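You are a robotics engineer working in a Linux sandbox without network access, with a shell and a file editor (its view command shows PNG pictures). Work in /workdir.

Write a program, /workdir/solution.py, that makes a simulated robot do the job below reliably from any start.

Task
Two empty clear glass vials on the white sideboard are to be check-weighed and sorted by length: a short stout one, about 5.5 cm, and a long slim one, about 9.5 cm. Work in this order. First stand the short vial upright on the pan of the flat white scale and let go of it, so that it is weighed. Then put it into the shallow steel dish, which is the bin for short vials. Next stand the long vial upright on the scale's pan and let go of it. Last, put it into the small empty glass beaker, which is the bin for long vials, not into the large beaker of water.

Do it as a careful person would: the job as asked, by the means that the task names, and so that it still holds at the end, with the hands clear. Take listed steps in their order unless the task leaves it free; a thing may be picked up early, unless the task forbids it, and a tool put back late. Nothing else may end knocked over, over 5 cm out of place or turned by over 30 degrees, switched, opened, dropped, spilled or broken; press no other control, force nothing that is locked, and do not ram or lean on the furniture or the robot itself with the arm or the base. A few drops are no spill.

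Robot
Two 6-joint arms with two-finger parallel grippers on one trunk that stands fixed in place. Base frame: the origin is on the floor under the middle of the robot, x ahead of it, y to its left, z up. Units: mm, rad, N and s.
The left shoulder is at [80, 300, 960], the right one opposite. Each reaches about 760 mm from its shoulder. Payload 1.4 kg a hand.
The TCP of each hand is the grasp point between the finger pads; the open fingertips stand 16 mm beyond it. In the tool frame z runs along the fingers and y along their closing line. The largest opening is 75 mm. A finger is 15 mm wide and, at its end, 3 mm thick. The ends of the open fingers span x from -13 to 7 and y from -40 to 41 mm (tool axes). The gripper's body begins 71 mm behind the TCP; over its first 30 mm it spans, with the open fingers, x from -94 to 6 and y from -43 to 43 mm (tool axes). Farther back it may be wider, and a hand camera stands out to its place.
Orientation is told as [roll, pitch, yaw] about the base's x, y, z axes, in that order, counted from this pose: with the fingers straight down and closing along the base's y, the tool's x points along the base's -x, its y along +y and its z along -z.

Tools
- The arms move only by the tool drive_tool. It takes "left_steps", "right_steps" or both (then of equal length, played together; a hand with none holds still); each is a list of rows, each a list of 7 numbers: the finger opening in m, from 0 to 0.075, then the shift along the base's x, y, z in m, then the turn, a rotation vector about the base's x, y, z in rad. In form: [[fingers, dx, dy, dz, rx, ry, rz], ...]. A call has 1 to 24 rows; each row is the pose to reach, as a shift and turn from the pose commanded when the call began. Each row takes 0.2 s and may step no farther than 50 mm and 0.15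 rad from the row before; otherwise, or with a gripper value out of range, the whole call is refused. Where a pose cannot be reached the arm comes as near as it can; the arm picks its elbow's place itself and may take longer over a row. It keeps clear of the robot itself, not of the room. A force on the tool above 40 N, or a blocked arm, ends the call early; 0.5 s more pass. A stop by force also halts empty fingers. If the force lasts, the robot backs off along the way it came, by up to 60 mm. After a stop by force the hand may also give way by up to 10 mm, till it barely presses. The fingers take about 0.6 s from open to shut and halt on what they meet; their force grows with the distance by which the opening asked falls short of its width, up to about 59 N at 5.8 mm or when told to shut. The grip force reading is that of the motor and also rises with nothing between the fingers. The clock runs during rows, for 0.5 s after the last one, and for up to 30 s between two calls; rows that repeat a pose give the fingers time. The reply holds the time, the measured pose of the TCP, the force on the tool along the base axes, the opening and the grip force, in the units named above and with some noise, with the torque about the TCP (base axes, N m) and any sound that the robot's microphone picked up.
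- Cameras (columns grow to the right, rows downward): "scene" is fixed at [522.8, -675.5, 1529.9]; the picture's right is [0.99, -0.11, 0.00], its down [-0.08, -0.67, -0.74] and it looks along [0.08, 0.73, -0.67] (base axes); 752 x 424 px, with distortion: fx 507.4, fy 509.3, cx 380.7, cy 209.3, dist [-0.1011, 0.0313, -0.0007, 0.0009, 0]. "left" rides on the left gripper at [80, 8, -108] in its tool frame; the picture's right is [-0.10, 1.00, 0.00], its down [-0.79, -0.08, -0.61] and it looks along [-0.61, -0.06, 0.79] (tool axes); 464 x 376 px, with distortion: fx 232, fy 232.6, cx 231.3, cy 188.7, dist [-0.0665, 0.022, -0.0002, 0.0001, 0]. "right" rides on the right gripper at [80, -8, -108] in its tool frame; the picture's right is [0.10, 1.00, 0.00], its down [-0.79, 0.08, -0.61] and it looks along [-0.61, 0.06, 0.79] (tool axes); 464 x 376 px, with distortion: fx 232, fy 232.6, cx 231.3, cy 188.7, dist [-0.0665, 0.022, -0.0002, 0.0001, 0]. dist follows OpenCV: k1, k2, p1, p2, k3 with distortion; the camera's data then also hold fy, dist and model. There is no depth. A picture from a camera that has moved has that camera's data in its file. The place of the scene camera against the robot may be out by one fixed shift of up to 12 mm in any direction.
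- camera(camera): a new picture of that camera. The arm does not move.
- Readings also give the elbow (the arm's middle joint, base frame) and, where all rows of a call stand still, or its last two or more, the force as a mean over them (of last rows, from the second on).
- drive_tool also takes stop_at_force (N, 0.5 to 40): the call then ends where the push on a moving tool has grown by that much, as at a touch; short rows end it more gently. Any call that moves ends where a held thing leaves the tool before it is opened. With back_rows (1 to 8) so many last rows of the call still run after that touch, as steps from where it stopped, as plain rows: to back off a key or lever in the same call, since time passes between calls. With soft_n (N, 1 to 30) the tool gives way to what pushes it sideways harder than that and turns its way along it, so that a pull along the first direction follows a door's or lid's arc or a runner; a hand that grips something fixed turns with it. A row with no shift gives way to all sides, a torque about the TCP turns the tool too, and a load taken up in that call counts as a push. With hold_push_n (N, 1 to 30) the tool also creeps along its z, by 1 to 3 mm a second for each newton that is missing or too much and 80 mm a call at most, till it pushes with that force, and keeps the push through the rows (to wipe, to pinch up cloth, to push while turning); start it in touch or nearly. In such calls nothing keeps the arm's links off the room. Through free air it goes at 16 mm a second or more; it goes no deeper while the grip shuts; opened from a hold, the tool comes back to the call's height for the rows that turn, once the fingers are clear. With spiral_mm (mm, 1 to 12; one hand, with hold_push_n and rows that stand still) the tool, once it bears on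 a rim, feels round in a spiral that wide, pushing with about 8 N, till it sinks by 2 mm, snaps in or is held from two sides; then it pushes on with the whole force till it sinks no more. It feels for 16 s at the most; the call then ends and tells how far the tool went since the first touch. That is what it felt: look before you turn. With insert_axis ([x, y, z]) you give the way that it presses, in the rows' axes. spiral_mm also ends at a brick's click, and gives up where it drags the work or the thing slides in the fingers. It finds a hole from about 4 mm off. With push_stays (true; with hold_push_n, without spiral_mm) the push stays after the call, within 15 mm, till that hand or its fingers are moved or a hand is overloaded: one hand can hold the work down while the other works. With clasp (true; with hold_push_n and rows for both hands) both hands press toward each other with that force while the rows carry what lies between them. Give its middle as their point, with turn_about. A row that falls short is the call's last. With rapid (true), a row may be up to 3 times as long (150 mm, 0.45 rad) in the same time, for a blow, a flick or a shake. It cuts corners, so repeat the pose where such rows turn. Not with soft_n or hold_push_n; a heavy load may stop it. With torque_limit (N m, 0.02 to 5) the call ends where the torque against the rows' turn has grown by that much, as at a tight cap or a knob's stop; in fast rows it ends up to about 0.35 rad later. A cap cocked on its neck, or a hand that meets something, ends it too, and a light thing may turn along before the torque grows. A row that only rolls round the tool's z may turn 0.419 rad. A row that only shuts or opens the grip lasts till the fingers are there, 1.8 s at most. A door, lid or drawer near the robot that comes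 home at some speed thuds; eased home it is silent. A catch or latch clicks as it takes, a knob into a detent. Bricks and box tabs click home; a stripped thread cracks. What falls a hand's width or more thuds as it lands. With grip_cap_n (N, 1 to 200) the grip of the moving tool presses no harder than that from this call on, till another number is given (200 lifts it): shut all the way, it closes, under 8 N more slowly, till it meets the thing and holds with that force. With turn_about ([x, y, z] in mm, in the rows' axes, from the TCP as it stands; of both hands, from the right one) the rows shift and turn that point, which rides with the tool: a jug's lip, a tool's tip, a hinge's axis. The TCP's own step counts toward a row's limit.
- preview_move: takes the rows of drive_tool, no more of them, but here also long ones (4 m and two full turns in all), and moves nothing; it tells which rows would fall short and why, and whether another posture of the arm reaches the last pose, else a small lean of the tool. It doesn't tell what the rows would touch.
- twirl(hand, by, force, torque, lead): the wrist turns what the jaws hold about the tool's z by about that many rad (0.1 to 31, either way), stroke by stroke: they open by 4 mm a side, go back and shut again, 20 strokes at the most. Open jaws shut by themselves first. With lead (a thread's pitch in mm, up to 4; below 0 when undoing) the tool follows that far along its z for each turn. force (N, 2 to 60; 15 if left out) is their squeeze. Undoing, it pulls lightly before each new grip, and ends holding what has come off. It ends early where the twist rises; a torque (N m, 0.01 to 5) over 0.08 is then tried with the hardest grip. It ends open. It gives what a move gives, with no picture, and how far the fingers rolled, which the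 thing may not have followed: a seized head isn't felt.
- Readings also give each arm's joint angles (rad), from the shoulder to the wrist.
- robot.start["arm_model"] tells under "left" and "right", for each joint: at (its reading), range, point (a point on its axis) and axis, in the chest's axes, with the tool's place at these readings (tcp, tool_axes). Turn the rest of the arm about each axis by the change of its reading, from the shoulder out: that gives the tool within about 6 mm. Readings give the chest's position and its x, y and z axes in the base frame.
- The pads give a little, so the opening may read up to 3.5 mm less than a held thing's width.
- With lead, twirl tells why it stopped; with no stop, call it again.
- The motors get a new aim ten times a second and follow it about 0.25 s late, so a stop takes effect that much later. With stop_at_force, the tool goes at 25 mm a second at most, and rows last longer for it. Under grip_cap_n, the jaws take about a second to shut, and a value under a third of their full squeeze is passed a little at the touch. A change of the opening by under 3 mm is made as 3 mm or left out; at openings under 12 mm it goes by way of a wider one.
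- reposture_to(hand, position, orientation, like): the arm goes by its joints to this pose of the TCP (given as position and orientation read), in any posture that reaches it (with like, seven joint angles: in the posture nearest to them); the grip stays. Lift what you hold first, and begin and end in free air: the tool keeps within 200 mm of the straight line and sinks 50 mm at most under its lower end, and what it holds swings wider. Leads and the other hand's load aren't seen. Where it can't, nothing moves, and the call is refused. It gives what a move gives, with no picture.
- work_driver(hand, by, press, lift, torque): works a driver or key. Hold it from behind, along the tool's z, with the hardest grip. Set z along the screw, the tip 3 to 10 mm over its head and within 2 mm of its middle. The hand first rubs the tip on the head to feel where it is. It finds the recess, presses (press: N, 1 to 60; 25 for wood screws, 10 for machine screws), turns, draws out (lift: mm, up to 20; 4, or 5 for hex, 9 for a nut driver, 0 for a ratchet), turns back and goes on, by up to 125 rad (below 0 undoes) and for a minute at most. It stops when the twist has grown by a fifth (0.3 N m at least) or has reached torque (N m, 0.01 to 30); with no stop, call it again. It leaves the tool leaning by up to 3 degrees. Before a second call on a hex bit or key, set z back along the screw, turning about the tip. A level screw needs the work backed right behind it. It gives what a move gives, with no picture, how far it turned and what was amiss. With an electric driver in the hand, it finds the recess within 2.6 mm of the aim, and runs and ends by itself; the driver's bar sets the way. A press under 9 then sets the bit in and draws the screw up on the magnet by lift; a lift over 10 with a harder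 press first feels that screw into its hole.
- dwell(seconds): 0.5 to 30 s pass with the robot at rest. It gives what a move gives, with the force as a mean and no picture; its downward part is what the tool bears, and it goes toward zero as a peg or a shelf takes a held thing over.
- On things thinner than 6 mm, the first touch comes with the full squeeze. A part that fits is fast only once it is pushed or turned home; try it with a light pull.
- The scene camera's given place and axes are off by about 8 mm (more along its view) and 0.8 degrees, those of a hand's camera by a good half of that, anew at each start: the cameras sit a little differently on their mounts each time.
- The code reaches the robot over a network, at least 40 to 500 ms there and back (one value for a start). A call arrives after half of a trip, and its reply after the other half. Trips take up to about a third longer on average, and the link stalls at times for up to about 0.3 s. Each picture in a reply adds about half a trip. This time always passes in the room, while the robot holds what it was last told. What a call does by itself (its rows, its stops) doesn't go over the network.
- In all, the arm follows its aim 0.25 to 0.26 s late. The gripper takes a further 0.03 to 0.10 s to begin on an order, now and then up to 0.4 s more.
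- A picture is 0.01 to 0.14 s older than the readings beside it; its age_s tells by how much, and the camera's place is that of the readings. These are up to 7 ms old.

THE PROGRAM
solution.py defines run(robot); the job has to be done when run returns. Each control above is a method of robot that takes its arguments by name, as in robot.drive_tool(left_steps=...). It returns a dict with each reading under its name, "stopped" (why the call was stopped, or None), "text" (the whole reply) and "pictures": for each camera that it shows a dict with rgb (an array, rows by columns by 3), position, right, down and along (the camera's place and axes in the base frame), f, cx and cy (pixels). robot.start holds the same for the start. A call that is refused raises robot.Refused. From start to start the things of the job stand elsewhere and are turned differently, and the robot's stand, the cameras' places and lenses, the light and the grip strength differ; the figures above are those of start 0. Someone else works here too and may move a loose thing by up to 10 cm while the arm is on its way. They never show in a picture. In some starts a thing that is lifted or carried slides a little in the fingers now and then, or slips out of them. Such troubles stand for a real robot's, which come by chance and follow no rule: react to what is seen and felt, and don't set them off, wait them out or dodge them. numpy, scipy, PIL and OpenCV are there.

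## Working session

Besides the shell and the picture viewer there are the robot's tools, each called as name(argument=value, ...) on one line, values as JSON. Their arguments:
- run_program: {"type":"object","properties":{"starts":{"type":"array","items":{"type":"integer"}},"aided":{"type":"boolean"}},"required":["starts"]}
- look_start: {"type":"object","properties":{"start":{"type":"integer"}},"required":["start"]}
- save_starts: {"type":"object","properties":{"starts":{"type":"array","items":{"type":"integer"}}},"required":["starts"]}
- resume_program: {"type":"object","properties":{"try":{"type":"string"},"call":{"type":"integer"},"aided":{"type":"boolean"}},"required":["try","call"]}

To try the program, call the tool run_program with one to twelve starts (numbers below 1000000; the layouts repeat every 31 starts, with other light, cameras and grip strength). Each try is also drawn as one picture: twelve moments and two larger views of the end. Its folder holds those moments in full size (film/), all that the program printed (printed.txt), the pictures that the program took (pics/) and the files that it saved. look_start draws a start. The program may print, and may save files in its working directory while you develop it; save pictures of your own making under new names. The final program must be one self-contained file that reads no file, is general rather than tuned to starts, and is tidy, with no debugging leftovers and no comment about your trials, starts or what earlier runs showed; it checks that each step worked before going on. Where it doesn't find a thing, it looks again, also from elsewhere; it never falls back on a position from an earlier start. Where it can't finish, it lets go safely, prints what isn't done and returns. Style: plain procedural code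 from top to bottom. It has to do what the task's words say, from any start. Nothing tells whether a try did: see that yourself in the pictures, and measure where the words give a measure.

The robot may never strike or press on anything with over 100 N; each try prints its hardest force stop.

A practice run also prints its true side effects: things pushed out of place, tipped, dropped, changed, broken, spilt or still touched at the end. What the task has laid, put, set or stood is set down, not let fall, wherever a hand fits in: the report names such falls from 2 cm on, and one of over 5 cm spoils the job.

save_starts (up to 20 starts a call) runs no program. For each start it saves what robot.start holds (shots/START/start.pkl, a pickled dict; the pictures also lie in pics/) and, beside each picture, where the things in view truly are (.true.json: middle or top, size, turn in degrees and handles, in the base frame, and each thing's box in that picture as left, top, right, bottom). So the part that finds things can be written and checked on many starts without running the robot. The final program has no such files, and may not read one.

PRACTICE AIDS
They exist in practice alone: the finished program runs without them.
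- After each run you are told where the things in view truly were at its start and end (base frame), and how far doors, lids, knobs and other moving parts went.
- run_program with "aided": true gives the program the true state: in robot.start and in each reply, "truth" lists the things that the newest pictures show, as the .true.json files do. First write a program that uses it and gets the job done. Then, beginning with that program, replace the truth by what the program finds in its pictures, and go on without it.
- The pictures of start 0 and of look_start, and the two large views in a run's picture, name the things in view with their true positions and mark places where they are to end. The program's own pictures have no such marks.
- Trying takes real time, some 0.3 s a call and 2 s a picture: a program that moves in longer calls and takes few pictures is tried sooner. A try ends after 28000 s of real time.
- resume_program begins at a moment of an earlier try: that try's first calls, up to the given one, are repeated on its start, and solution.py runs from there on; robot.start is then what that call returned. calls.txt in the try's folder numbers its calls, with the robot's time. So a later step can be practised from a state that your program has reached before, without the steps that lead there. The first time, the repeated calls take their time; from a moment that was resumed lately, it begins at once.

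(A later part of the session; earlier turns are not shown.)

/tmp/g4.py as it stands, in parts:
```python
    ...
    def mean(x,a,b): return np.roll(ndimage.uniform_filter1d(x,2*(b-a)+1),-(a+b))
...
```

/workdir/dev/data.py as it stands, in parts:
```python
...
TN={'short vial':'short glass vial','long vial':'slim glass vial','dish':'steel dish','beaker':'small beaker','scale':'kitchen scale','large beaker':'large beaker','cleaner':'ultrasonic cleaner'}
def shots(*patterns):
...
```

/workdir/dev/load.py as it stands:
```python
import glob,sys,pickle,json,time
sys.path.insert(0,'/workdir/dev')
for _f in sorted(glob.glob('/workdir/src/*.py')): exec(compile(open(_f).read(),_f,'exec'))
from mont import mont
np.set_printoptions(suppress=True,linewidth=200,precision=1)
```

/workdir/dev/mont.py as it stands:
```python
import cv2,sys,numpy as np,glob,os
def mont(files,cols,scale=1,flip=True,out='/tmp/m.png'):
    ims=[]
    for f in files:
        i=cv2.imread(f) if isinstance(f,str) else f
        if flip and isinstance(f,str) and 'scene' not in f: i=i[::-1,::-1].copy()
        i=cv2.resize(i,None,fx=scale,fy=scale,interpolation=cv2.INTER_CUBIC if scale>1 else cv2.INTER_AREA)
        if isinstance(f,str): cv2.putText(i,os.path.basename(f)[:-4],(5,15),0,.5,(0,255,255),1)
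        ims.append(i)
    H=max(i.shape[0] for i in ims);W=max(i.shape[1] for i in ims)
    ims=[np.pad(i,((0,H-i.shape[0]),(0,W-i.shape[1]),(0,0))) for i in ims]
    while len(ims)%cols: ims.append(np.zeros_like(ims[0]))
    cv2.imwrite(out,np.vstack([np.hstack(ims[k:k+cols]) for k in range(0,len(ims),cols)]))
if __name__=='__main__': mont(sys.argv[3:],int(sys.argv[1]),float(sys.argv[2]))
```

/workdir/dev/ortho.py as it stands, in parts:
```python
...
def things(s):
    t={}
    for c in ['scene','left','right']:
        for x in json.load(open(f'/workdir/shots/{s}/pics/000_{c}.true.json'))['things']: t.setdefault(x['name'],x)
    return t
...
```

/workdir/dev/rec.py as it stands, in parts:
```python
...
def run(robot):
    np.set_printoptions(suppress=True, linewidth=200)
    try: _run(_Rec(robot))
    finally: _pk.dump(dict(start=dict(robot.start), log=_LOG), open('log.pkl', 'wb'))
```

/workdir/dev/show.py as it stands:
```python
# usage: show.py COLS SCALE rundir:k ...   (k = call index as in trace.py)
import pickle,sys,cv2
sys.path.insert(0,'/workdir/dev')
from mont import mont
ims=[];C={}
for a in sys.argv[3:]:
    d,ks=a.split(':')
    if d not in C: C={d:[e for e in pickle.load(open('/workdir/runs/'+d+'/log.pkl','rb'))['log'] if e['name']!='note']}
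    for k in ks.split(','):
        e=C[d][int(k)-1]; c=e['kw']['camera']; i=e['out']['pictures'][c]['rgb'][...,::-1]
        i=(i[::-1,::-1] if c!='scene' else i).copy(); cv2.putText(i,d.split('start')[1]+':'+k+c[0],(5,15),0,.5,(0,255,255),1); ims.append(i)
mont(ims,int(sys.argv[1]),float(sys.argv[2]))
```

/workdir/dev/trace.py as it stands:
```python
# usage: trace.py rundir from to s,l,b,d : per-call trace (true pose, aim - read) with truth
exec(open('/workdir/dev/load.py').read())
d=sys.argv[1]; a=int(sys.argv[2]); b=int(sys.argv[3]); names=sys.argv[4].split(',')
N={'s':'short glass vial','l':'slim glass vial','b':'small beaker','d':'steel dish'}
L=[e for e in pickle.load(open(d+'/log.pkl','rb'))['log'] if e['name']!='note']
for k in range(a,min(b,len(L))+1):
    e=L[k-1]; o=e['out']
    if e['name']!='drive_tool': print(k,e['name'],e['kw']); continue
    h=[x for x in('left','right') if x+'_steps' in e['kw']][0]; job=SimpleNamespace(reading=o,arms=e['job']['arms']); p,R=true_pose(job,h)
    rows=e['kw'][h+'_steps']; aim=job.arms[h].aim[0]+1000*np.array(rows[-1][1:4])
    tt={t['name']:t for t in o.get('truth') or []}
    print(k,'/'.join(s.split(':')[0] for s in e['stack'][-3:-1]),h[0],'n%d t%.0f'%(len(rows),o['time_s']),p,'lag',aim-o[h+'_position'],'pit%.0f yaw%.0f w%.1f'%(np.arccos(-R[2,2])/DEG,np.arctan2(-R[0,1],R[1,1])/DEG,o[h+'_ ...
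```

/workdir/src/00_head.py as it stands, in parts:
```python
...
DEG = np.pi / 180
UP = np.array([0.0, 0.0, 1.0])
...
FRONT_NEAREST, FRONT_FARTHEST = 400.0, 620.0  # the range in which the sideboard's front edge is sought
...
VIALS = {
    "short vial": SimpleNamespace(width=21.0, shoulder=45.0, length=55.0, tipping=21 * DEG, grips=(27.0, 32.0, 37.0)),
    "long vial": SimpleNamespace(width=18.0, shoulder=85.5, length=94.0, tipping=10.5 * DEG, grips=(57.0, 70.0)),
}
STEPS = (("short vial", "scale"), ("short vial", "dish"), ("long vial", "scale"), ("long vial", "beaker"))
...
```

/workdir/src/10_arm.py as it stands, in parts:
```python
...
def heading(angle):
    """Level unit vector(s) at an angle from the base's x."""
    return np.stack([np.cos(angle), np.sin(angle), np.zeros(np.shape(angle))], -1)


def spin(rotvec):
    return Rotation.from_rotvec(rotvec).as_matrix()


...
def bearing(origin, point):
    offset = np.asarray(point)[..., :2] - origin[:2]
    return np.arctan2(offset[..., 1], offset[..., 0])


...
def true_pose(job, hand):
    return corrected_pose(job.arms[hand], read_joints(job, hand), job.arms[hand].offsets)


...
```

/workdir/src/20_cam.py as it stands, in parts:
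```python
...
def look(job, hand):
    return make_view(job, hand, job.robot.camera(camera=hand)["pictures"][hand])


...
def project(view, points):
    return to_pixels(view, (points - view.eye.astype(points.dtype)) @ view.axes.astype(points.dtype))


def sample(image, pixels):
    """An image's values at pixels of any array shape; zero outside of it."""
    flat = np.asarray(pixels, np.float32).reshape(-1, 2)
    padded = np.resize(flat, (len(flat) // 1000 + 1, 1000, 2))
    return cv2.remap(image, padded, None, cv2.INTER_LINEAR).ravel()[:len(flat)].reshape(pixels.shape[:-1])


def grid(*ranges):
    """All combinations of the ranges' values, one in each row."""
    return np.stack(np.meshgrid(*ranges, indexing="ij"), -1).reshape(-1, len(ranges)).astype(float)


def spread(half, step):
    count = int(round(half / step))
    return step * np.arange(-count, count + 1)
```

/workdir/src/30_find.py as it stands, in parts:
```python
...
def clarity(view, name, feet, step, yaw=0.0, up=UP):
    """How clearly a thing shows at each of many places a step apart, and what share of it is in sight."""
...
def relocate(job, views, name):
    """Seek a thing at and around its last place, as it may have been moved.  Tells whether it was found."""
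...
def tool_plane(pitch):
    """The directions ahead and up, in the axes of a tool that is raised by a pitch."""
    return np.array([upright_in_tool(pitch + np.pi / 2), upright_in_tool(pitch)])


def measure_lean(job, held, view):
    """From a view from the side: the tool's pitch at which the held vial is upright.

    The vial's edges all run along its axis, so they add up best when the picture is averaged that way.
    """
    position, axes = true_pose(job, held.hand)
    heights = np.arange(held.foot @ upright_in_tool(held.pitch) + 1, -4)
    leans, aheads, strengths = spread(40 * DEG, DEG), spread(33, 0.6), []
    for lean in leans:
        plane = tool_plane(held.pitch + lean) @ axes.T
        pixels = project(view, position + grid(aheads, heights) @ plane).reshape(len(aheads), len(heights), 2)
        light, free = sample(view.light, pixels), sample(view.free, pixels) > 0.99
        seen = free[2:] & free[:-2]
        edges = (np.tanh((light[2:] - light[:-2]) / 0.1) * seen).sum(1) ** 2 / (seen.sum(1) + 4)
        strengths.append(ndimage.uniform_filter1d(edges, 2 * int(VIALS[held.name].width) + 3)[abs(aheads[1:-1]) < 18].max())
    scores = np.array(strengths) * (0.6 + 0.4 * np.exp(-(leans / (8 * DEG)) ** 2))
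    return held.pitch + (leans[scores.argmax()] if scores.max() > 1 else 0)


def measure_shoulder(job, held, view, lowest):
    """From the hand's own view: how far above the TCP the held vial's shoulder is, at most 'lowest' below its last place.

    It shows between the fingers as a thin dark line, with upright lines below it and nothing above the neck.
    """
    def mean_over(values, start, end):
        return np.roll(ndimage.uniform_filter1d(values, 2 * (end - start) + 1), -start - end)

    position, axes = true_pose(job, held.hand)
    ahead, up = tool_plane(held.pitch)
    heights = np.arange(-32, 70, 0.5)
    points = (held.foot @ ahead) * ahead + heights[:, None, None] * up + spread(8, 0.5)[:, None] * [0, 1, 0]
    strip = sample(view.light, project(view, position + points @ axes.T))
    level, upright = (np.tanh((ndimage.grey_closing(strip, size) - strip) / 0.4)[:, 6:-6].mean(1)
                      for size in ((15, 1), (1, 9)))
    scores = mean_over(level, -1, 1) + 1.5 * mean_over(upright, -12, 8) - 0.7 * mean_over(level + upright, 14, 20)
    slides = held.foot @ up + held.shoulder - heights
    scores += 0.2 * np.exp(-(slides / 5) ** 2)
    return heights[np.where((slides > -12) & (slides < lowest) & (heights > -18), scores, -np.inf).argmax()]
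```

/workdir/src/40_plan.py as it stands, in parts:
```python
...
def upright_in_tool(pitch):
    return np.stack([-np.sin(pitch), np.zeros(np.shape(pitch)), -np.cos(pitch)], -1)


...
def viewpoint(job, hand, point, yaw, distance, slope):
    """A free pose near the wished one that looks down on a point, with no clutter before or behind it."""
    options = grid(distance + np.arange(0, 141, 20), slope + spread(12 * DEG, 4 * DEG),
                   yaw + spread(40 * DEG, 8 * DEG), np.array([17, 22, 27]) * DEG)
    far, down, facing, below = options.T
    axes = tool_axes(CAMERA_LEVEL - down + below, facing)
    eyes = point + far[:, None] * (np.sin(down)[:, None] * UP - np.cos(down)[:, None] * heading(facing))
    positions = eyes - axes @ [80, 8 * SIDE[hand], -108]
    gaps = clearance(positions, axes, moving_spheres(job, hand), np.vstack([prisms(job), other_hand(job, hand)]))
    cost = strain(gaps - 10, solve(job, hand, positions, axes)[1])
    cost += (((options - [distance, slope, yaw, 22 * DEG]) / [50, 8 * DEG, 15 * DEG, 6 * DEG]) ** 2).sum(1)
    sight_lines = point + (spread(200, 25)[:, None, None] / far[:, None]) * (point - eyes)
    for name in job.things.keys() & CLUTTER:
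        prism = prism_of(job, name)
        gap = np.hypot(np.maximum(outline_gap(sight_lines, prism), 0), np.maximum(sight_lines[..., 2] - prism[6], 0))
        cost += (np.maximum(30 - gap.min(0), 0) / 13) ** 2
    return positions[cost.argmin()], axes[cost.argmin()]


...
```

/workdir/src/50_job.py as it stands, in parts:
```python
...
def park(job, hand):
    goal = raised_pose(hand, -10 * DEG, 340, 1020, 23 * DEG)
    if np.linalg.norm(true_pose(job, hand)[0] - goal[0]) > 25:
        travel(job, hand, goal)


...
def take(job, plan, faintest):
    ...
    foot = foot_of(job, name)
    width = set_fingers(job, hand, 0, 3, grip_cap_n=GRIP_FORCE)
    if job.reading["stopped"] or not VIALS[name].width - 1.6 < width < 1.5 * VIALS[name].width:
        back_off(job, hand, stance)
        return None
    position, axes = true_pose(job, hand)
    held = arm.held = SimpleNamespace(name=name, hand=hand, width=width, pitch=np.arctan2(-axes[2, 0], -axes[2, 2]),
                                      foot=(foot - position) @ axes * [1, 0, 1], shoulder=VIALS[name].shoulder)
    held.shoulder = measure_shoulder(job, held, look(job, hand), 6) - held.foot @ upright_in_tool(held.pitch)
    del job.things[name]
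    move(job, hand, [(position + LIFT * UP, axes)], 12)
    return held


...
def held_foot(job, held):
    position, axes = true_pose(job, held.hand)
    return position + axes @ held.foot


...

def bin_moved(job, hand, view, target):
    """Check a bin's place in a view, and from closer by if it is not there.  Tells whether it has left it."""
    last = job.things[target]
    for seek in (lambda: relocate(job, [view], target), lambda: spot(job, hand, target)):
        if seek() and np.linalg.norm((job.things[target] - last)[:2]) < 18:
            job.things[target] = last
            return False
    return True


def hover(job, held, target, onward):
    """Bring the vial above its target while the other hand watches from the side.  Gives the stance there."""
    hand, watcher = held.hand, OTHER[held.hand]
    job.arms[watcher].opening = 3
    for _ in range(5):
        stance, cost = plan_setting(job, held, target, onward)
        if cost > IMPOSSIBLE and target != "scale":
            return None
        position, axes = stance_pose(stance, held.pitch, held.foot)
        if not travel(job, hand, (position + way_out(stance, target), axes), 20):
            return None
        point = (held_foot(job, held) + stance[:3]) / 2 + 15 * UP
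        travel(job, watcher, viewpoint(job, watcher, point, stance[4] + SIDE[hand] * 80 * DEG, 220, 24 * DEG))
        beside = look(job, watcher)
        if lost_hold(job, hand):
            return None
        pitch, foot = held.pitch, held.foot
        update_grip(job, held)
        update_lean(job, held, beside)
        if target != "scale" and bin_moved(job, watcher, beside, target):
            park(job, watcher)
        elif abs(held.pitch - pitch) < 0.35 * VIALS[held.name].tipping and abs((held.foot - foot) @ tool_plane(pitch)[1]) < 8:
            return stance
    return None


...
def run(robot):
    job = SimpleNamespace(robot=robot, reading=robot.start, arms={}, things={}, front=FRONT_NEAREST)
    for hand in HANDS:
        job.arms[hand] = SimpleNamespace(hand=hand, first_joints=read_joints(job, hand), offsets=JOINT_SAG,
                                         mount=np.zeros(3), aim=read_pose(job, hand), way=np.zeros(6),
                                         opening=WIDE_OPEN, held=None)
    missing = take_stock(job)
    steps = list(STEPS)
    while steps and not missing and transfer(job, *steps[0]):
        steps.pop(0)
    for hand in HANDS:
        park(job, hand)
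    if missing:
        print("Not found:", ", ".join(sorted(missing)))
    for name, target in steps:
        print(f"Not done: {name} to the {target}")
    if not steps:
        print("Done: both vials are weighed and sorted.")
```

View /tmp/m.png

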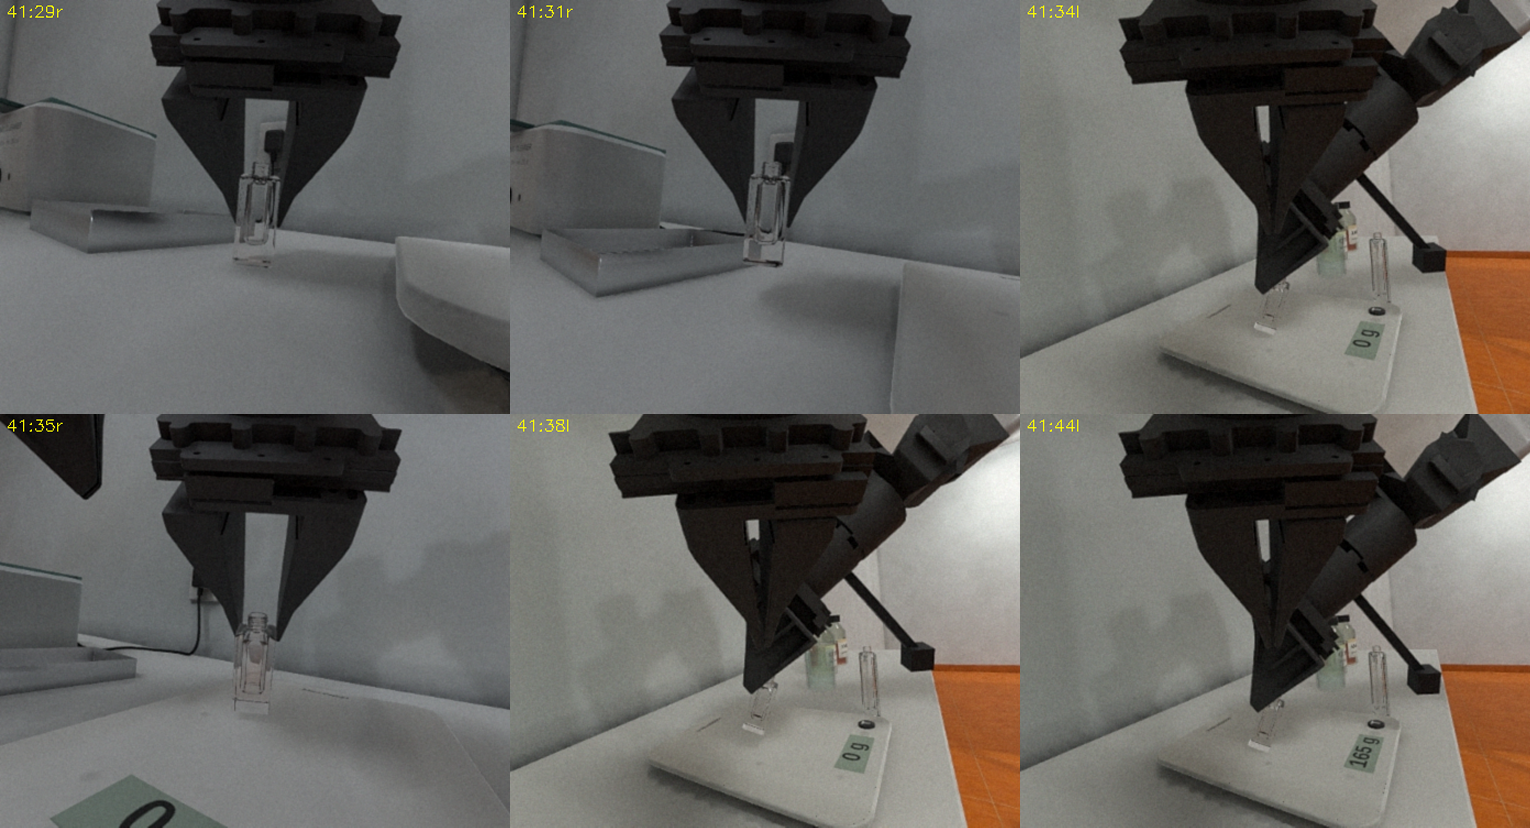

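```bash
cd /workdir; cat > /tmp/w1.py <<'E'
exec(open('/workdir/dev/data.py').read())
D=[];n={}
for s in shots('012_*','011_*','009_*','008_*'):
    if s.fns[-1] in('hover','set_down') and s.held and s.held.hand!=s.hand:
        h=s.held; t=s.T.get(TN[h.name])
        if t is None or s.job.reading[h.hand+'_grip_width']<14: continue
        key=(s.run,h.name,h.hand,round(h.width,1)); n[key]=n.get(key,0)+1
        if n[key]>3: continue
        view=s.view(); view=SimpleNamespace(eye=view.eye,axes=view.axes,light=view.light,free=view.free.astype(np.uint8),picture={k:x for k,x in view.picture.items() if k!='rgb'})
        s.job.reading={k:v for k,v in s.job.reading.items() if k!='pictures'}
        D.append(SimpleNamespace(run=s.run,k=s.k,view=view,job=s.job,held=h,t=t,fn=s.fns[-1]))
pickle.dump(D,open('/tmp/watch.pkl','wb')); print(len(D)); print([d.t for d in D if d.run=='012_41'][0])
E
python3 /tmp/w1.py
```

```text
217
{'name': 'short glass vial', 'centre': [625.0, -48.0, 852.0], 'size': [21.0, 21.0, 55.0], 'yaw': 114.0, 'tilt': 21, 'foot_top_z': [822.0, 881.0]}
```

```bash
cd /workdir; cat > /tmp/w4.py <<'E'
exec(open('/workdir/dev/load.py').read())
D=pickle.load(open('/tmp/watch.pkl','rb'))
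for d in D:
    d.view.free=d.view.free.astype(np.float32); h=d.held; v=VIALS[h.name]
    p,R=true_pose(d.job,h.hand); d.p,d.R=p,R; up=upright_in_tool(h.pitch)
    grip=(p-np.array(d.t['centre']))@(R@up)+v.length/2
    h.foot=h.foot+(-grip-h.foot@up)*up
def curve(d,soft=0.1,adapt=None,win=18,mid=False,top=-4,gap=2,step=0.6):
    held=d.held; view=d.view; position,axes=d.p,d.R; vial=VIALS[held.name]
    up=upright_in_tool(held.pitch)
    if mid:
        m=held.foot+vial.length/2*up; origin=position+axes@m; heights=np.arange(-vial.length/2+1,vial.shoulder-vial.length/2)
    else: origin=position; heights = np.arange(held.foot @ up + 1, top)
    leans, aheads, strengths = spread(40 * DEG, DEG), spread(33, step), []
    for lean in leans:
        plane = tool_plane(held.pitch + lean) @ axes.T
        pixels = project(view, origin + grid(aheads, heights) @ plane).reshape(len(aheads), len(heights), 2)
        light, free = sample(view.light, pixels), sample(view.free, pixels) > 0.99
        seen = free[gap:] & free[:-gap]; dd=light[gap:] - light[:-gap]
        if adapt and not strengths: soft=adapt*np.median(abs(dd[seen])) if seen.any() else 1
        edges = (np.tanh(dd / soft) * seen).sum(1) ** 2 / (seen.sum(1) + 4)
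        strengths.append(ndimage.uniform_filter1d(edges, int(1.2*vial.width/step) + 3)[abs(aheads[:-gap]) < win].max())
    return leans,np.array(strengths),soft
def est(d,floor=1,prior=.6,**kw):
    leans,s,soft=curve(d,**kw); sc=s*(prior+(1-prior)*np.exp(-(leans/(8*DEG))**2))
    l=leans[sc.argmax()] if sc.max()>floor else 0
    return np.arccos((d.R@upright_in_tool(d.held.pitch+l))[2])/DEG,sc.max(),soft,l/DEG
if __name__=='__main__':
  for kw in eval(sys.argv[1]):
    print(kw)
    for name in VIALS:
        DD=[d for d in D if d.held.name==name]; R=np.array([[*est(d,**kw),d.t['tilt']] for d in DD]); e=R[:,0]-R[:,4]
        print('  ',name,len(e),'rms %.1f'%np.sqrt((e**2).mean()),'score min %.1f med %.1f'%(R[:,1].min(),np.median(R[:,1])),' '.join('%s:%d(%d/%d s%.1f)'%(d.run[1:],d.k,r[0],r[4],r[1]) for d,r,x in zip(DD,R,e) if abs(x)>(6.5 if name[0]=='s' else 4)))
E
time python3 /tmp/w4.py "[dict(),dict(floor=0),dict(floor=0,adapt=4),dict(floor=0,adapt=4,mid=True,win=12)]"
```

```text
{}
   short vial 123 rms 3.5 score min 0.2 med 1.6 12_41:34(0/21 s0.4) 12_41:38(0/21 s0.4) 12_41:44(0/23 s0.4)
   long vial 94 rms 1.2 score min 1.2 med 5.6 11_11:148(6/11 s10.9)
{'floor': 0}
   short vial 123 rms 6.3 score min 0.2 med 1.6 12_41:34(1/21 s0.4) 12_41:38(1/21 s0.4) 12_41:44(1/23 s0.4) 11_12:38(12/0 s0.7) 11_8:62(45/5 s0.7) 09_12:43(40/1 s0.4)
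   long vial 94 rms 1.2 score min 1.2 med 5.6 11_11:148(6/11 s10.9)
{'floor': 0, 'adapt': 4}
   short vial 123 rms 4.3 score min 0.5 med 2.9 12_41:38(1/21 s1.0) 11_8:62(45/5 s0.5)
   long vial 94 rms 1.3 score min 3.9 med 13.5 11_11:148(6/11 s29.1)
{'floor': 0, 'adapt': 4, 'mid': True, 'win': 12}
   short vial 123 rms 5.6 score min 0.7 med 2.8 12_41:38(1/21 s1.0) 11_8:62(45/5 s0.7) 08_0:65(41/1 s1.9)
   long vial 94 rms 1.2 score min 4.7 med 13.4 11_11:148(6/11 s27.5)
real	0m17.963s
user	0m17.846s
sys	0m0.185s
```

```bash
cd /workdir; cat > /tmp/w5.py <<'E'
__name__='x'
exec(open('/tmp/w4.py').read())
sys.path.insert(0,'/workdir/dev')
from mont import mont
DD=[d for d in D if d.held.name=='short vial']; S=[est(d,floor=0,adapt=4) for d in DD]; ims=[]
order=sorted(range(len(DD)),key=lambda i:S[i][1]-5*(DD[i].t['tilt']>10))
for i in order[:30]:
    d=DD[i]; ah,up=tool_plane(d.held.pitch)@d.R.T
    hs=np.arange(25,-65,-0.5); xs=spread(36,0.5); g=grid(hs,xs); px=project(d.view,d.p+g[:,:1]*up+g[:,1:]*ah)
    im=sample(d.view.light,px).reshape(len(hs),len(xs)); fr=sample(d.view.free,px).reshape(len(hs),len(xs))
    im=cv2.cvtColor(np.uint8(np.clip((im-np.percentile(im,70))*400+170,0,255)),8); im[fr<.99,2]=90
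    cv2.putText(im,'%s:%d'%(d.run[1:],d.k),(0,10),0,.4,(0,255,255),1);cv2.putText(im,'%.0f/%d s%.1f'%(S[i][0],d.t['tilt'],S[i][1]),(0,176),0,.4,(255,0,0),1); ims.append(im)
mont(ims,10,1.0)
E
python3 /tmp/w5.py
```

```text
(no output)
```

View /tmp/m.png

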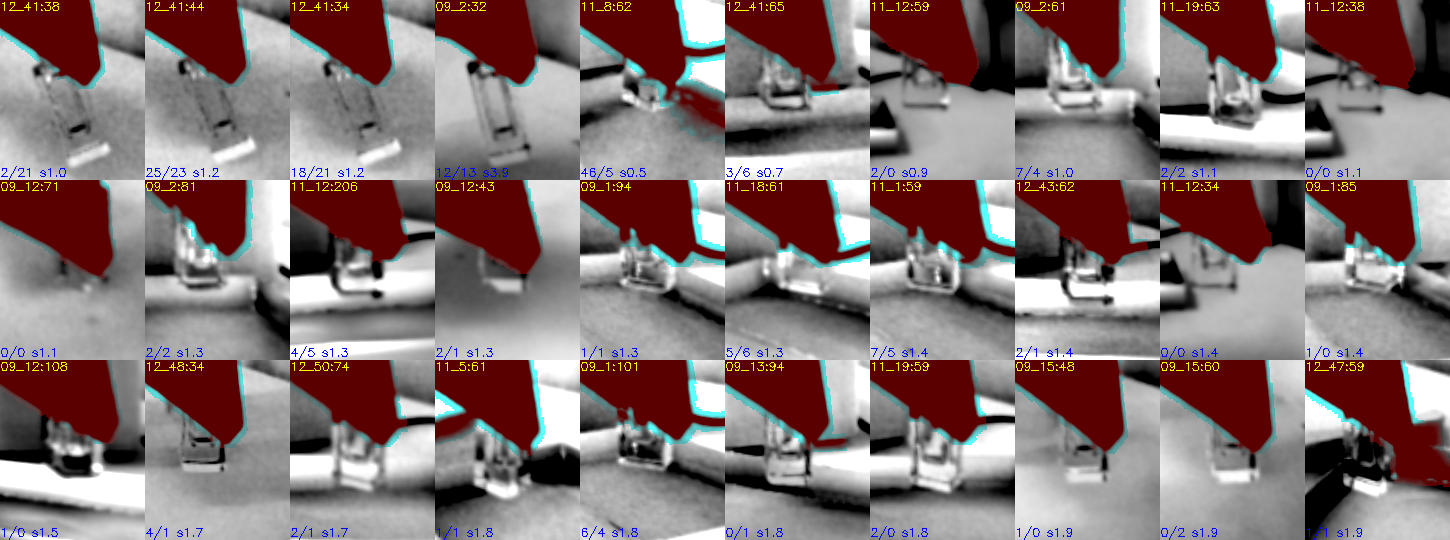

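```bash
cd /workdir; cat > /tmp/w6.py <<'E'
__name__='x'
exec(open('/tmp/w4.py').read())
first={}
def curve2(d,adapt=4,base=0.5,win=18,sm=0):
    held=d.held; view=d.view; position,axes=d.p,d.R; vial=VIALS[held.name]
    heights=np.arange(held.foot @ upright_in_tool(held.pitch) - 6, -4, 0.75); aheads=spread(33,0.75); leans=spread(40*DEG,DEG)
    planes = tool_plane(held.pitch + leans).transpose(1,0,2) @ axes.T
    pixels = project(view, position + grid(aheads, heights) @ planes).reshape(len(leans), len(aheads), len(heights), 2)
    light=np.where(sample(view.free,pixels)>.99,sample(view.light,pixels),np.nan)
    sides, ends = light[:,2:,8:]-light[:,:-2,8:], light[:,:,2:30]-light[:,:,:28]
    soft=adapt*np.nanmedian(abs(sides))
    W=int(1.2*vial.width/.75)+3
    s=np.nansum(np.tanh(sides/soft),2)**2/(np.isfinite(sides).sum(2)+5)
    s=ndimage.uniform_filter1d(s,W,axis=1)
    w=int(vial.width/.75)
    e=ndimage.uniform_filter1d(np.nan_to_num(np.tanh(ends/soft)),w,axis=1)**2*w
    e=e.mean(2)[:,1:-1]
    tot=(s+base*e)[:,abs(aheads[1:-1])<win].max(1)
    return leans,tot
for kw in [dict(base=0),dict(base=0.3),dict(base=0.6),dict(base=0.3,adapt=3),dict(base=0.3,adapt=6)]:
  C=[curve2(d,**kw) for d in D]
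  for c0,pw in((0.5,.5),(1,.4)):
    print(kw,c0,pw)
    for name in VIALS:
        R=[]
        for d,(leans,s) in zip(D,C):
            if d.held.name!=name: continue
            slid=max(0,-d.held.foot@upright_in_tool(d.held.pitch)-(36 if name[0]=='s' else 62))
            sc=(s+c0)*(1-pw+pw*np.exp(-(leans/((8+2*slid)*DEG))**2)); l=leans[sc.argmax()]
            far=sc[abs(leans-l)>12*DEG].max()/sc.max()
            R.append((np.arccos((d.R@upright_in_tool(d.held.pitch+l))[2])/DEG,d.t['tilt'],far,d))
        e=np.array([r[0]-r[1] for r in R])
        print('  ',name,'rms %.1f'%np.sqrt((e**2).mean()),' '.join('%s:%d(%d/%d %.2f)'%(r[3].run[1:],r[3].k,*r[:3]) for r,x in zip(R,e) if abs(x)>(6.5 if name[0]=='s' else 4) or r[2]>.85 or(r[1]>19)))
E
python3 /tmp/w6.py 2>&1 | cut -c1-260
```

```text
{'base': 0} 0.5 0.5
   short vial rms 1.4 12_41:34(17/21 0.71) 12_41:38(14/21 0.80) 12_41:44(23/23 0.82) 11_8:62(5/5 0.90)
   long vial rms 1.5 12_44:121(4/0 0.23) 11_11:148(6/11 0.26)
{'base': 0} 1 0.4
   short vial rms 1.3 12_41:34(17/21 0.74) 12_41:38(22/21 0.83) 12_41:44(23/23 0.84) 11_5:61(2/1 0.87) 11_8:62(5/5 0.94)
   long vial rms 1.5 12_44:121(4/0 0.26) 11_11:148(6/11 0.28)
{'base': 0.3} 0.5 0.5
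   short vial rms 1.3 12_41:34(17/21 0.67) 12_41:38(22/21 0.72) 12_41:44(21/23 0.76) 11_5:61(1/1 0.85)
   long vial rms 1.5 12_44:121(4/0 0.25) 11_11:148(6/11 0.27)
{'base': 0.3} 1 0.4
   short vial rms 1.3 12_41:34(17/21 0.68) 12_41:38(22/21 0.73) 12_41:44(21/23 0.77) 11_5:61(1/1 0.90) 11_8:62(6/5 0.92)
   long vial rms 1.5 12_44:121(4/0 0.28) 11_11:148(6/11 0.30)
{'base': 0.6} 0.5 0.5
   short vial rms 1.5 12_41:34(17/21 0.67) 12_41:38(21/21 0.70) 12_41:44(21/23 0.75)
   long vial rms 1.5 12_44:121(4/0 0.30) 11_11:148(6/11 0.29)
{'base': 0.6} 1 0.4
   short vial rms 1.6 12_41:34(17/21 0.68) 12_41:38(22/21 0.74) 12_41:44(21/23 0.75) 09_12:71(1/0 0.87)
   long vial rms 1.5 12_44:121(4/0 0.32) 11_11:148(6/11 0.31)
{'base': 0.3, 'adapt': 3} 0.5 0.5
   short vial rms 1.3 12_41:34(17/21 0.68) 12_41:38(22/21 0.71) 12_41:44(20/23 0.73) 11_8:62(6/5 0.88)
   long vial rms 1.5 12_44:121(4/0 0.26) 11_11:148(6/11 0.28)
{'base': 0.3, 'adapt': 3} 1 0.4
   short vial rms 1.4 12_41:34(17/21 0.69) 12_41:38(22/21 0.72) 12_41:44(21/23 0.76) 11_5:61(1/1 0.91) 11_8:62(6/5 0.96) 09_12:71(1/0 0.87)
   long vial rms 1.5 12_44:121(4/0 0.29) 11_11:148(6/11 0.30)
{'base': 0.3, 'adapt': 6} 0.5 0.5
   short vial rms 1.3 12_41:34(17/21 0.67) 12_41:38(22/21 0.74) 12_41:44(21/23 0.76)
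   long vial rms 1.5 12_44:121(4/0 0.24) 11_11:148(6/11 0.26)
{'base': 0.3, 'adapt': 6} 1 0.4
   short vial rms 1.3 12_41:34(17/21 0.69) 12_41:38(22/21 0.76) 12_41:44(21/23 0.78)
   long vial rms 1.5 12_44:121(4/0 0.27) 11_11:148(6/11 0.28)
```

```bash
cd /workdir; python3 - <<'E'
def sub(f,a,b):
    s=open(f).read(); assert s.count(a)==1,(f,a,s.count(a)); open(f,'w').write(s.replace(a,b))
def cut(f,a,b,new):
    s=open(f).read(); i=s.index(a); j=s.index(b,i); open(f,'w').write(s[:i]+new+s[j:])
cut('src/30_find.py','def measure_lean','def measure_shoulder','''def measure_lean(job, held, view):
    """From a view from the side: the tool's pitch at which the held vial is upright.

    The vial's edges run along and across its axis, so they add up best when the picture is averaged in these
    directions.  The farther the vial has slid in the fingers, the more it may have turned.
    """
    position, axes = true_pose(job, held.hand)
    width, foot = int(VIALS[held.name].width / 0.75), held.foot @ upright_in_tool(held.pitch)
    leans, aheads, heights = spread(40 * DEG, DEG), spread(33, 0.75), np.arange(min(foot, -20) - 6, -4, 0.75)
    planes = np.array([tool_plane(held.pitch + lean) for lean in leans]) @ axes.T
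    pixels = project(view, position + grid(aheads, heights) @ planes).reshape(len(leans), len(aheads), -1, 2)
    light = np.where(sample(view.free, pixels) > 0.99, sample(view.light, pixels), np.nan)
    sides, ends = light[:, 2:, 8:] - light[:, :-2, 8:], light[:, 1:-1, 2:28] - light[:, 1:-1, :26]
    if not np.isfinite(sides).any():
        return held.pitch
    soft = 5 * np.nanmedian(abs(sides)) + 0.005
    along = np.nansum(np.tanh(sides / soft), 2) ** 2 / (np.isfinite(sides).sum(2) + 5)
    across = ndimage.uniform_filter1d(np.nan_to_num(np.tanh(ends / soft)), width, axis=1) ** 2
    strengths = ndimage.uniform_filter1d(along, width + 8, axis=1) + 0.3 * width * across.mean(2)
    belief = 0.5 + 0.5 * np.exp(-(leans / ((8 + 2 * max(held.first_foot - foot - 3, 0)) * DEG)) ** 2)
    return held.pitch + leans[((strengths[:, abs(aheads[1:-1]) < 18].max(1) + 0.5) * belief).argmax()]


''')
f='src/50_job.py'
sub(f,"""    held.shoulder = measure_shoulder(job, held, look(job, hand), 6) - held.foot @ upright_in_tool(held.pitch)
""","""    held.first_foot = held.foot @ upright_in_tool(held.pitch)
    held.shoulder = measure_shoulder(job, held, look(job, hand), 6) - held.first_foot
""")
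cut(f,'def bin_moved','def hover','''def bin_moved(job, view, target):
    """Whether a bin has left its place, in a view from the side that tells its distance only roughly.

    A bin that does not show at all is taken to have moved the first time, and to be hidden after that.
    """
    last = job.things[target]
    if not relocate(job, [view], target):
        job.missed.append(target)
        return job.missed.count(target) == 1
    along, across, _ = (job.things[target] - last) * [1, 1, 0] @ spin(bearing(view.eye, last) * UP)
    if abs(along) > 12 + 0.07 * np.linalg.norm((last - view.eye)[:2]) or abs(across) > 14:
        return True
    job.things[target] = last
    return False


''')
sub(f,'''        if target != "scale" and bin_moved(job, watcher, beside, target):
            park(job, watcher)
        elif abs(''','''        if target != "scale" and bin_moved(job, beside, target):
            park(job, watcher)
            return None
        if abs(''')
sub(f,"things={}, front=FRONT_NEAREST)","things={}, missed=[], front=FRONT_NEAREST)")
sub('src/40_plan.py',"distance + np.arange(0, 141, 20)","distance + np.arange(0, 261, 20)")
E
cat > /tmp/w7.py <<'E'
__name__='x'
exec(open('/tmp/w4.py').read())
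for name in VIALS:
    e=[]
    for d in D:
        if d.held.name!=name: continue
        d.held.first_foot=-(33 if name[0]=='s' else 60)
        e.append(np.arccos((d.R@upright_in_tool(measure_lean(d.job,d.held,d.view)))[2])/DEG-d.t['tilt'])
    print(name,np.std(e),np.min(e),np.max(e))
E
python3 /tmp/w7.py
cat > /tmp/b3.py <<'E'
exec(open('/workdir/dev/data.py').read())
for s in shots('012_*','011_*'):
    if s.fns[-1]=='hover' and s.held and s.held.hand!=s.hand:
        for t in ('dish','beaker'):
            if np.linalg.norm((held_foot(s.job,s.held)-s.job.things[t])[:2])<45 and dict(STEPS)[s.held.name]==t:
                v=s.view(); last=s.job.things[t]; ok=relocate(s.job,[v],t)
                a=(s.job.things[t]-last)*[1,1,0]@spin(bearing(v.eye,last)*UP)
                print('%s%s %d,%d/%d'%(t[0],'' if ok else '!',*a[:2],np.linalg.norm((last-v.eye)[:2])),end=' | ')
E
python3 /tmp/b3.py
```

```text
short vial 1.3419836386619686 -4.4554359471013125 3.515821565508084
long vial 1.4230968239992356 -4.172951510623945 4.457432078935101
d -7,-4/251 | b 1,1/351 | d -2,2/260 | b 9,-9/298 | d 1,2/240 | b 7,-5/399 | d -3,0/251 | b -3,0/294 | d -1,7/255 | b 10,-8/287 | d 2,-2/237 | b 7,-3/275 | d 0,-1/253 | b -9,0/282 | d 0,1/236 | b 8,-2/358 | d 3,-8/227 | b 3,-7/341 | d -3,0/255 | b 18,0/386 | b -1,-1/407 | d 0,6/243 | b 25,-3/362 | d -4,0/254 | b -2,-1/268 | d 3,2/274 | b 3,-6/355 | d 0,1/253 | b 6,-4/398 | b 21,15/390 | b -4,-2/415 | d 1,0/251 | b -5,-1/290 | d -5,3/250 | b 16,0/384 | d 0,3/242 | d 0,-3/241 | d 0,0/241 | b 7,-5/358 | d 1,-2/236 | b 8,0/315 | d -3,1/249 | b -4,-6/324 | d 0,-1/257 | b -3,0/362 | d 1,0/279 | b 8,-8/366 | d -3,-3/249 | b 5,-3/304 | 
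```

```bash
cd /workdir; sed -i 's/or abs(across) > 14/or abs(across) > 15/' src/50_job.py
cat > /tmp/l1.py <<'E'
exec(open('/workdir/dev/data.py').read())
for s in shots('009_start9'):
    t=s.T[TN['short vial']]
    if t['tilt']>45: print(s.k,s.fns[-2:],t if s.k%5==0 else '')
E
python3 /tmp/l1.py | head -8; grep -n "def \|^[a-zA-Z_]* *=" dev/aid.py | head -20; cat dev/load.py
```

```text
68 ['spot', 'look_down_on'] 
70 ['spot', 'look_down_on'] {'name': 'short glass vial', 'centre': [594.0, -7.0, 829.0], 'size': [21.0, 21.0, 55.0], 'yaw': -119.0, 'tilt': 90, 'foot_top_z': [818.0, 839.0]}
72 ['spot', 'look_down_on'] 
75 ['spot', 'survey'] {'name': 'short glass vial', 'centre': [594.0, -7.0, 829.0], 'size': [21.0, 21.0, 55.0], 'yaw': -119.0, 'tilt': 90, 'foot_top_z': [818.0, 839.0]}
77 ['spot', 'survey'] 
79 ['spot', 'survey'] 
82 ['spot', 'survey'] 
84 ['spot', 'survey'] 
1:NAMES={'short vial':'short glass vial','long vial':'slim glass vial','dish':'steel dish','beaker':'small beaker','scale':'kitchen scale'}
2:def tr(job,n):
6:def sync(job,skip=()):
14:def rel(job,hand,n,tag):
18:def park(job,hand):
21:def lower(job,hand,pose,name):
31:def transfer(job,name,target,bin_name):
48:        def update(tag):
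81:def run(robot):
import glob,sys,pickle,json,time
sys.path.insert(0,'/workdir/dev')
for _f in sorted(glob.glob('/workdir/src/*.py')): exec(compile(open(_f).read(),_f,'exec'))
from mont import mont
np.set_printoptions(suppress=True,linewidth=200,precision=1)
```

```bash
cd /workdir; python3 dev/show.py 3 1.0 009_start9:68,70,72
```

```text
(no output)
```

View /tmp/m.png

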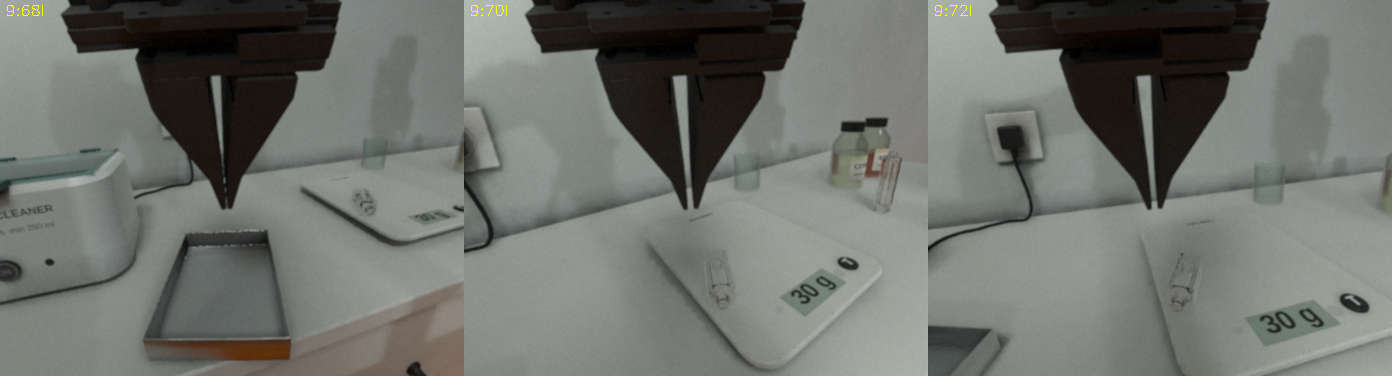

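```bash
cd /workdir; cat > /tmp/l2.py <<'E'
exec(open('/workdir/dev/data.py').read())
def seek_vial(views,name,middles,ups,step):
    best=(None,None,-np.inf)
    for up in ups:
        scores=np.array([clarity(v,name,middles-VIALS[name].length/2*up,step,up=up) for v in views])
        total=scores[:,0].sum(0)/(0.7*scores[:,1].sum(0)+0.3*len(views))
        if total.max()>best[2]: best=(middles[total.argmax()],up,total.max())
    return best
if __name__=='__main__':
  R={}
  for s in shots('012_*','011_*'):
    if s.fns[-1]!='look_down_on' or s.held: continue
    for t,name in (('beaker','long vial'),('dish','short vial')):
        if not any(e['fn']=='relocate' and e['args'][-1]==t for e in s.notes): continue
        v=s.view(); relocate(s.job,[v],t); c=s.job.things[t]; inside=np.linalg.norm((s.true(name)-s.true(t))[:2])<40
        if t=='beaker':
            ups=np.c_[grid(*[spread(.36,.09)]*2),np.ones(81)]; ups=ups[np.linalg.norm(ups[:,:2],axis=1)<.41]; ups/=np.linalg.norm(ups,axis=1)[:,None]
            r=seek_vial([v],name,np.r_[c[:2],850]+grid(spread(14,2),spread(14,2),[0]),ups,2)
        else:
            r=seek_vial([v],name,np.r_[c[:2],831.5]+grid(spread(46,2),spread(30,2),[0])@spin(c[2]*UP).T,[UP],2)
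        R.setdefault((t,inside),[]).append(r[2])
  for k,x in R.items(): print(k,np.round(np.sort(x),2).tolist())
  V=[s for s in shots('009_start9') if s.k in(68,70,72)]; views=[s.view() for s in V]
  for vs in ([0],[1],[2],[1,2],[0,1,2]):
    vv=[views[i] for i in vs]; g=grid(594+spread(60,3),-7+spread(60,3),[0])
    a=seek_vial(vv,'short vial',g+[0,0,828.5],heading(np.arange(24)*15*DEG),3); b=seek_vial(vv,'short vial',g+[0,0,845.5],[UP],3); c=seek_vial(vv,'short vial',g+[0,0,828.5],[-a[1]],3)
    print(vs,a[0],np.arctan2(a[1][1],a[1][0])/DEG,'%.2f upright %.2f reversed %.2f'%(a[2],b[2],c[2]))
E
time python3 /tmp/l2.py
```

```text
('dish', np.False_) [0.029999999329447746, 0.05000000074505806, 0.05999999865889549, 0.05999999865889549, 0.05999999865889549, 0.05999999865889549, 0.07000000029802322, 0.07000000029802322, 0.07999999821186066, 0.07999999821186066, 0.07999999821186066, 0.07999999821186066, 0.07999999821186066, 0.07999999821186066, 0.09000000357627869, 0.09000000357627869, 0.09000000357627869, 0.10000000149011612, 0.10000000149011612, 0.10000000149011612, 0.10999999940395355, 0.10999999940395355, 0.10999999940395355, 0.10999999940395355]
('dish', np.True_) [0.20999999344348907, 0.23999999463558197, 0.23999999463558197, 0.2800000011920929, 0.28999999165534973, 0.30000001192092896, 0.30000001192092896, 0.30000001192092896, 0.30000001192092896, 0.3100000023841858, 0.3400000035762787, 0.3400000035762787, 0.3400000035762787, 0.3400000035762787, 0.3400000035762787, 0.36000001430511475, 0.36000001430511475, 0.3700000047683716, 0.3799999952316284, 0.3799999952316284, 0.3799999952316284, 0.44999998807907104]
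('beaker', np.False_) [-0.029999999329447746, -0.019999999552965164, -0.009999999776482582, -0.009999999776482582, -0.009999999776482582, -0.0, -0.0, -0.0, 0.0, 0.0, 0.0, 0.009999999776482582, 0.009999999776482582, 0.009999999776482582, 0.009999999776482582, 0.009999999776482582, 0.019999999552965164, 0.029999999329447746, 0.029999999329447746, 0.029999999329447746, 0.029999999329447746, 0.03999999910593033, 0.05000000074505806, 0.05000000074505806]
('beaker', np.True_) [0.3400000035762787, 0.3400000035762787, 0.36000001430511475, 0.3700000047683716, 0.38999998569488525, 0.38999998569488525, 0.38999998569488525, 0.4000000059604645, 0.4000000059604645, 0.4099999964237213, 0.4099999964237213, 0.4099999964237213, 0.41999998688697815, 0.4300000071525574, 0.4399999976158142, 0.44999998807907104, 0.44999998807907104, 0.46000000834465027, 0.4699999988079071, 0.4699999988079071, 0.47999998927116394, 0.49000000953674316]
[0] [594.   -7.  828.5] 150.0 0.40 upright 0.19 reversed 0.14
[1] [594.  -10.  828.5] 150.0 0.26 upright 0.17 reversed 0.17
[2] [600.  -10.  828.5] 165.0 0.25 upright 0.19 reversed 0.15
[1, 2] [594.  -10.  828.5] 150.0 0.24 upright 0.17 reversed 0.15
[0, 1, 2] [594.  -10.  828.5] 150.0 0.27 upright 0.11 reversed 0.10
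real	0m19.433s
user	0m19.419s
sys	0m0.188s
```

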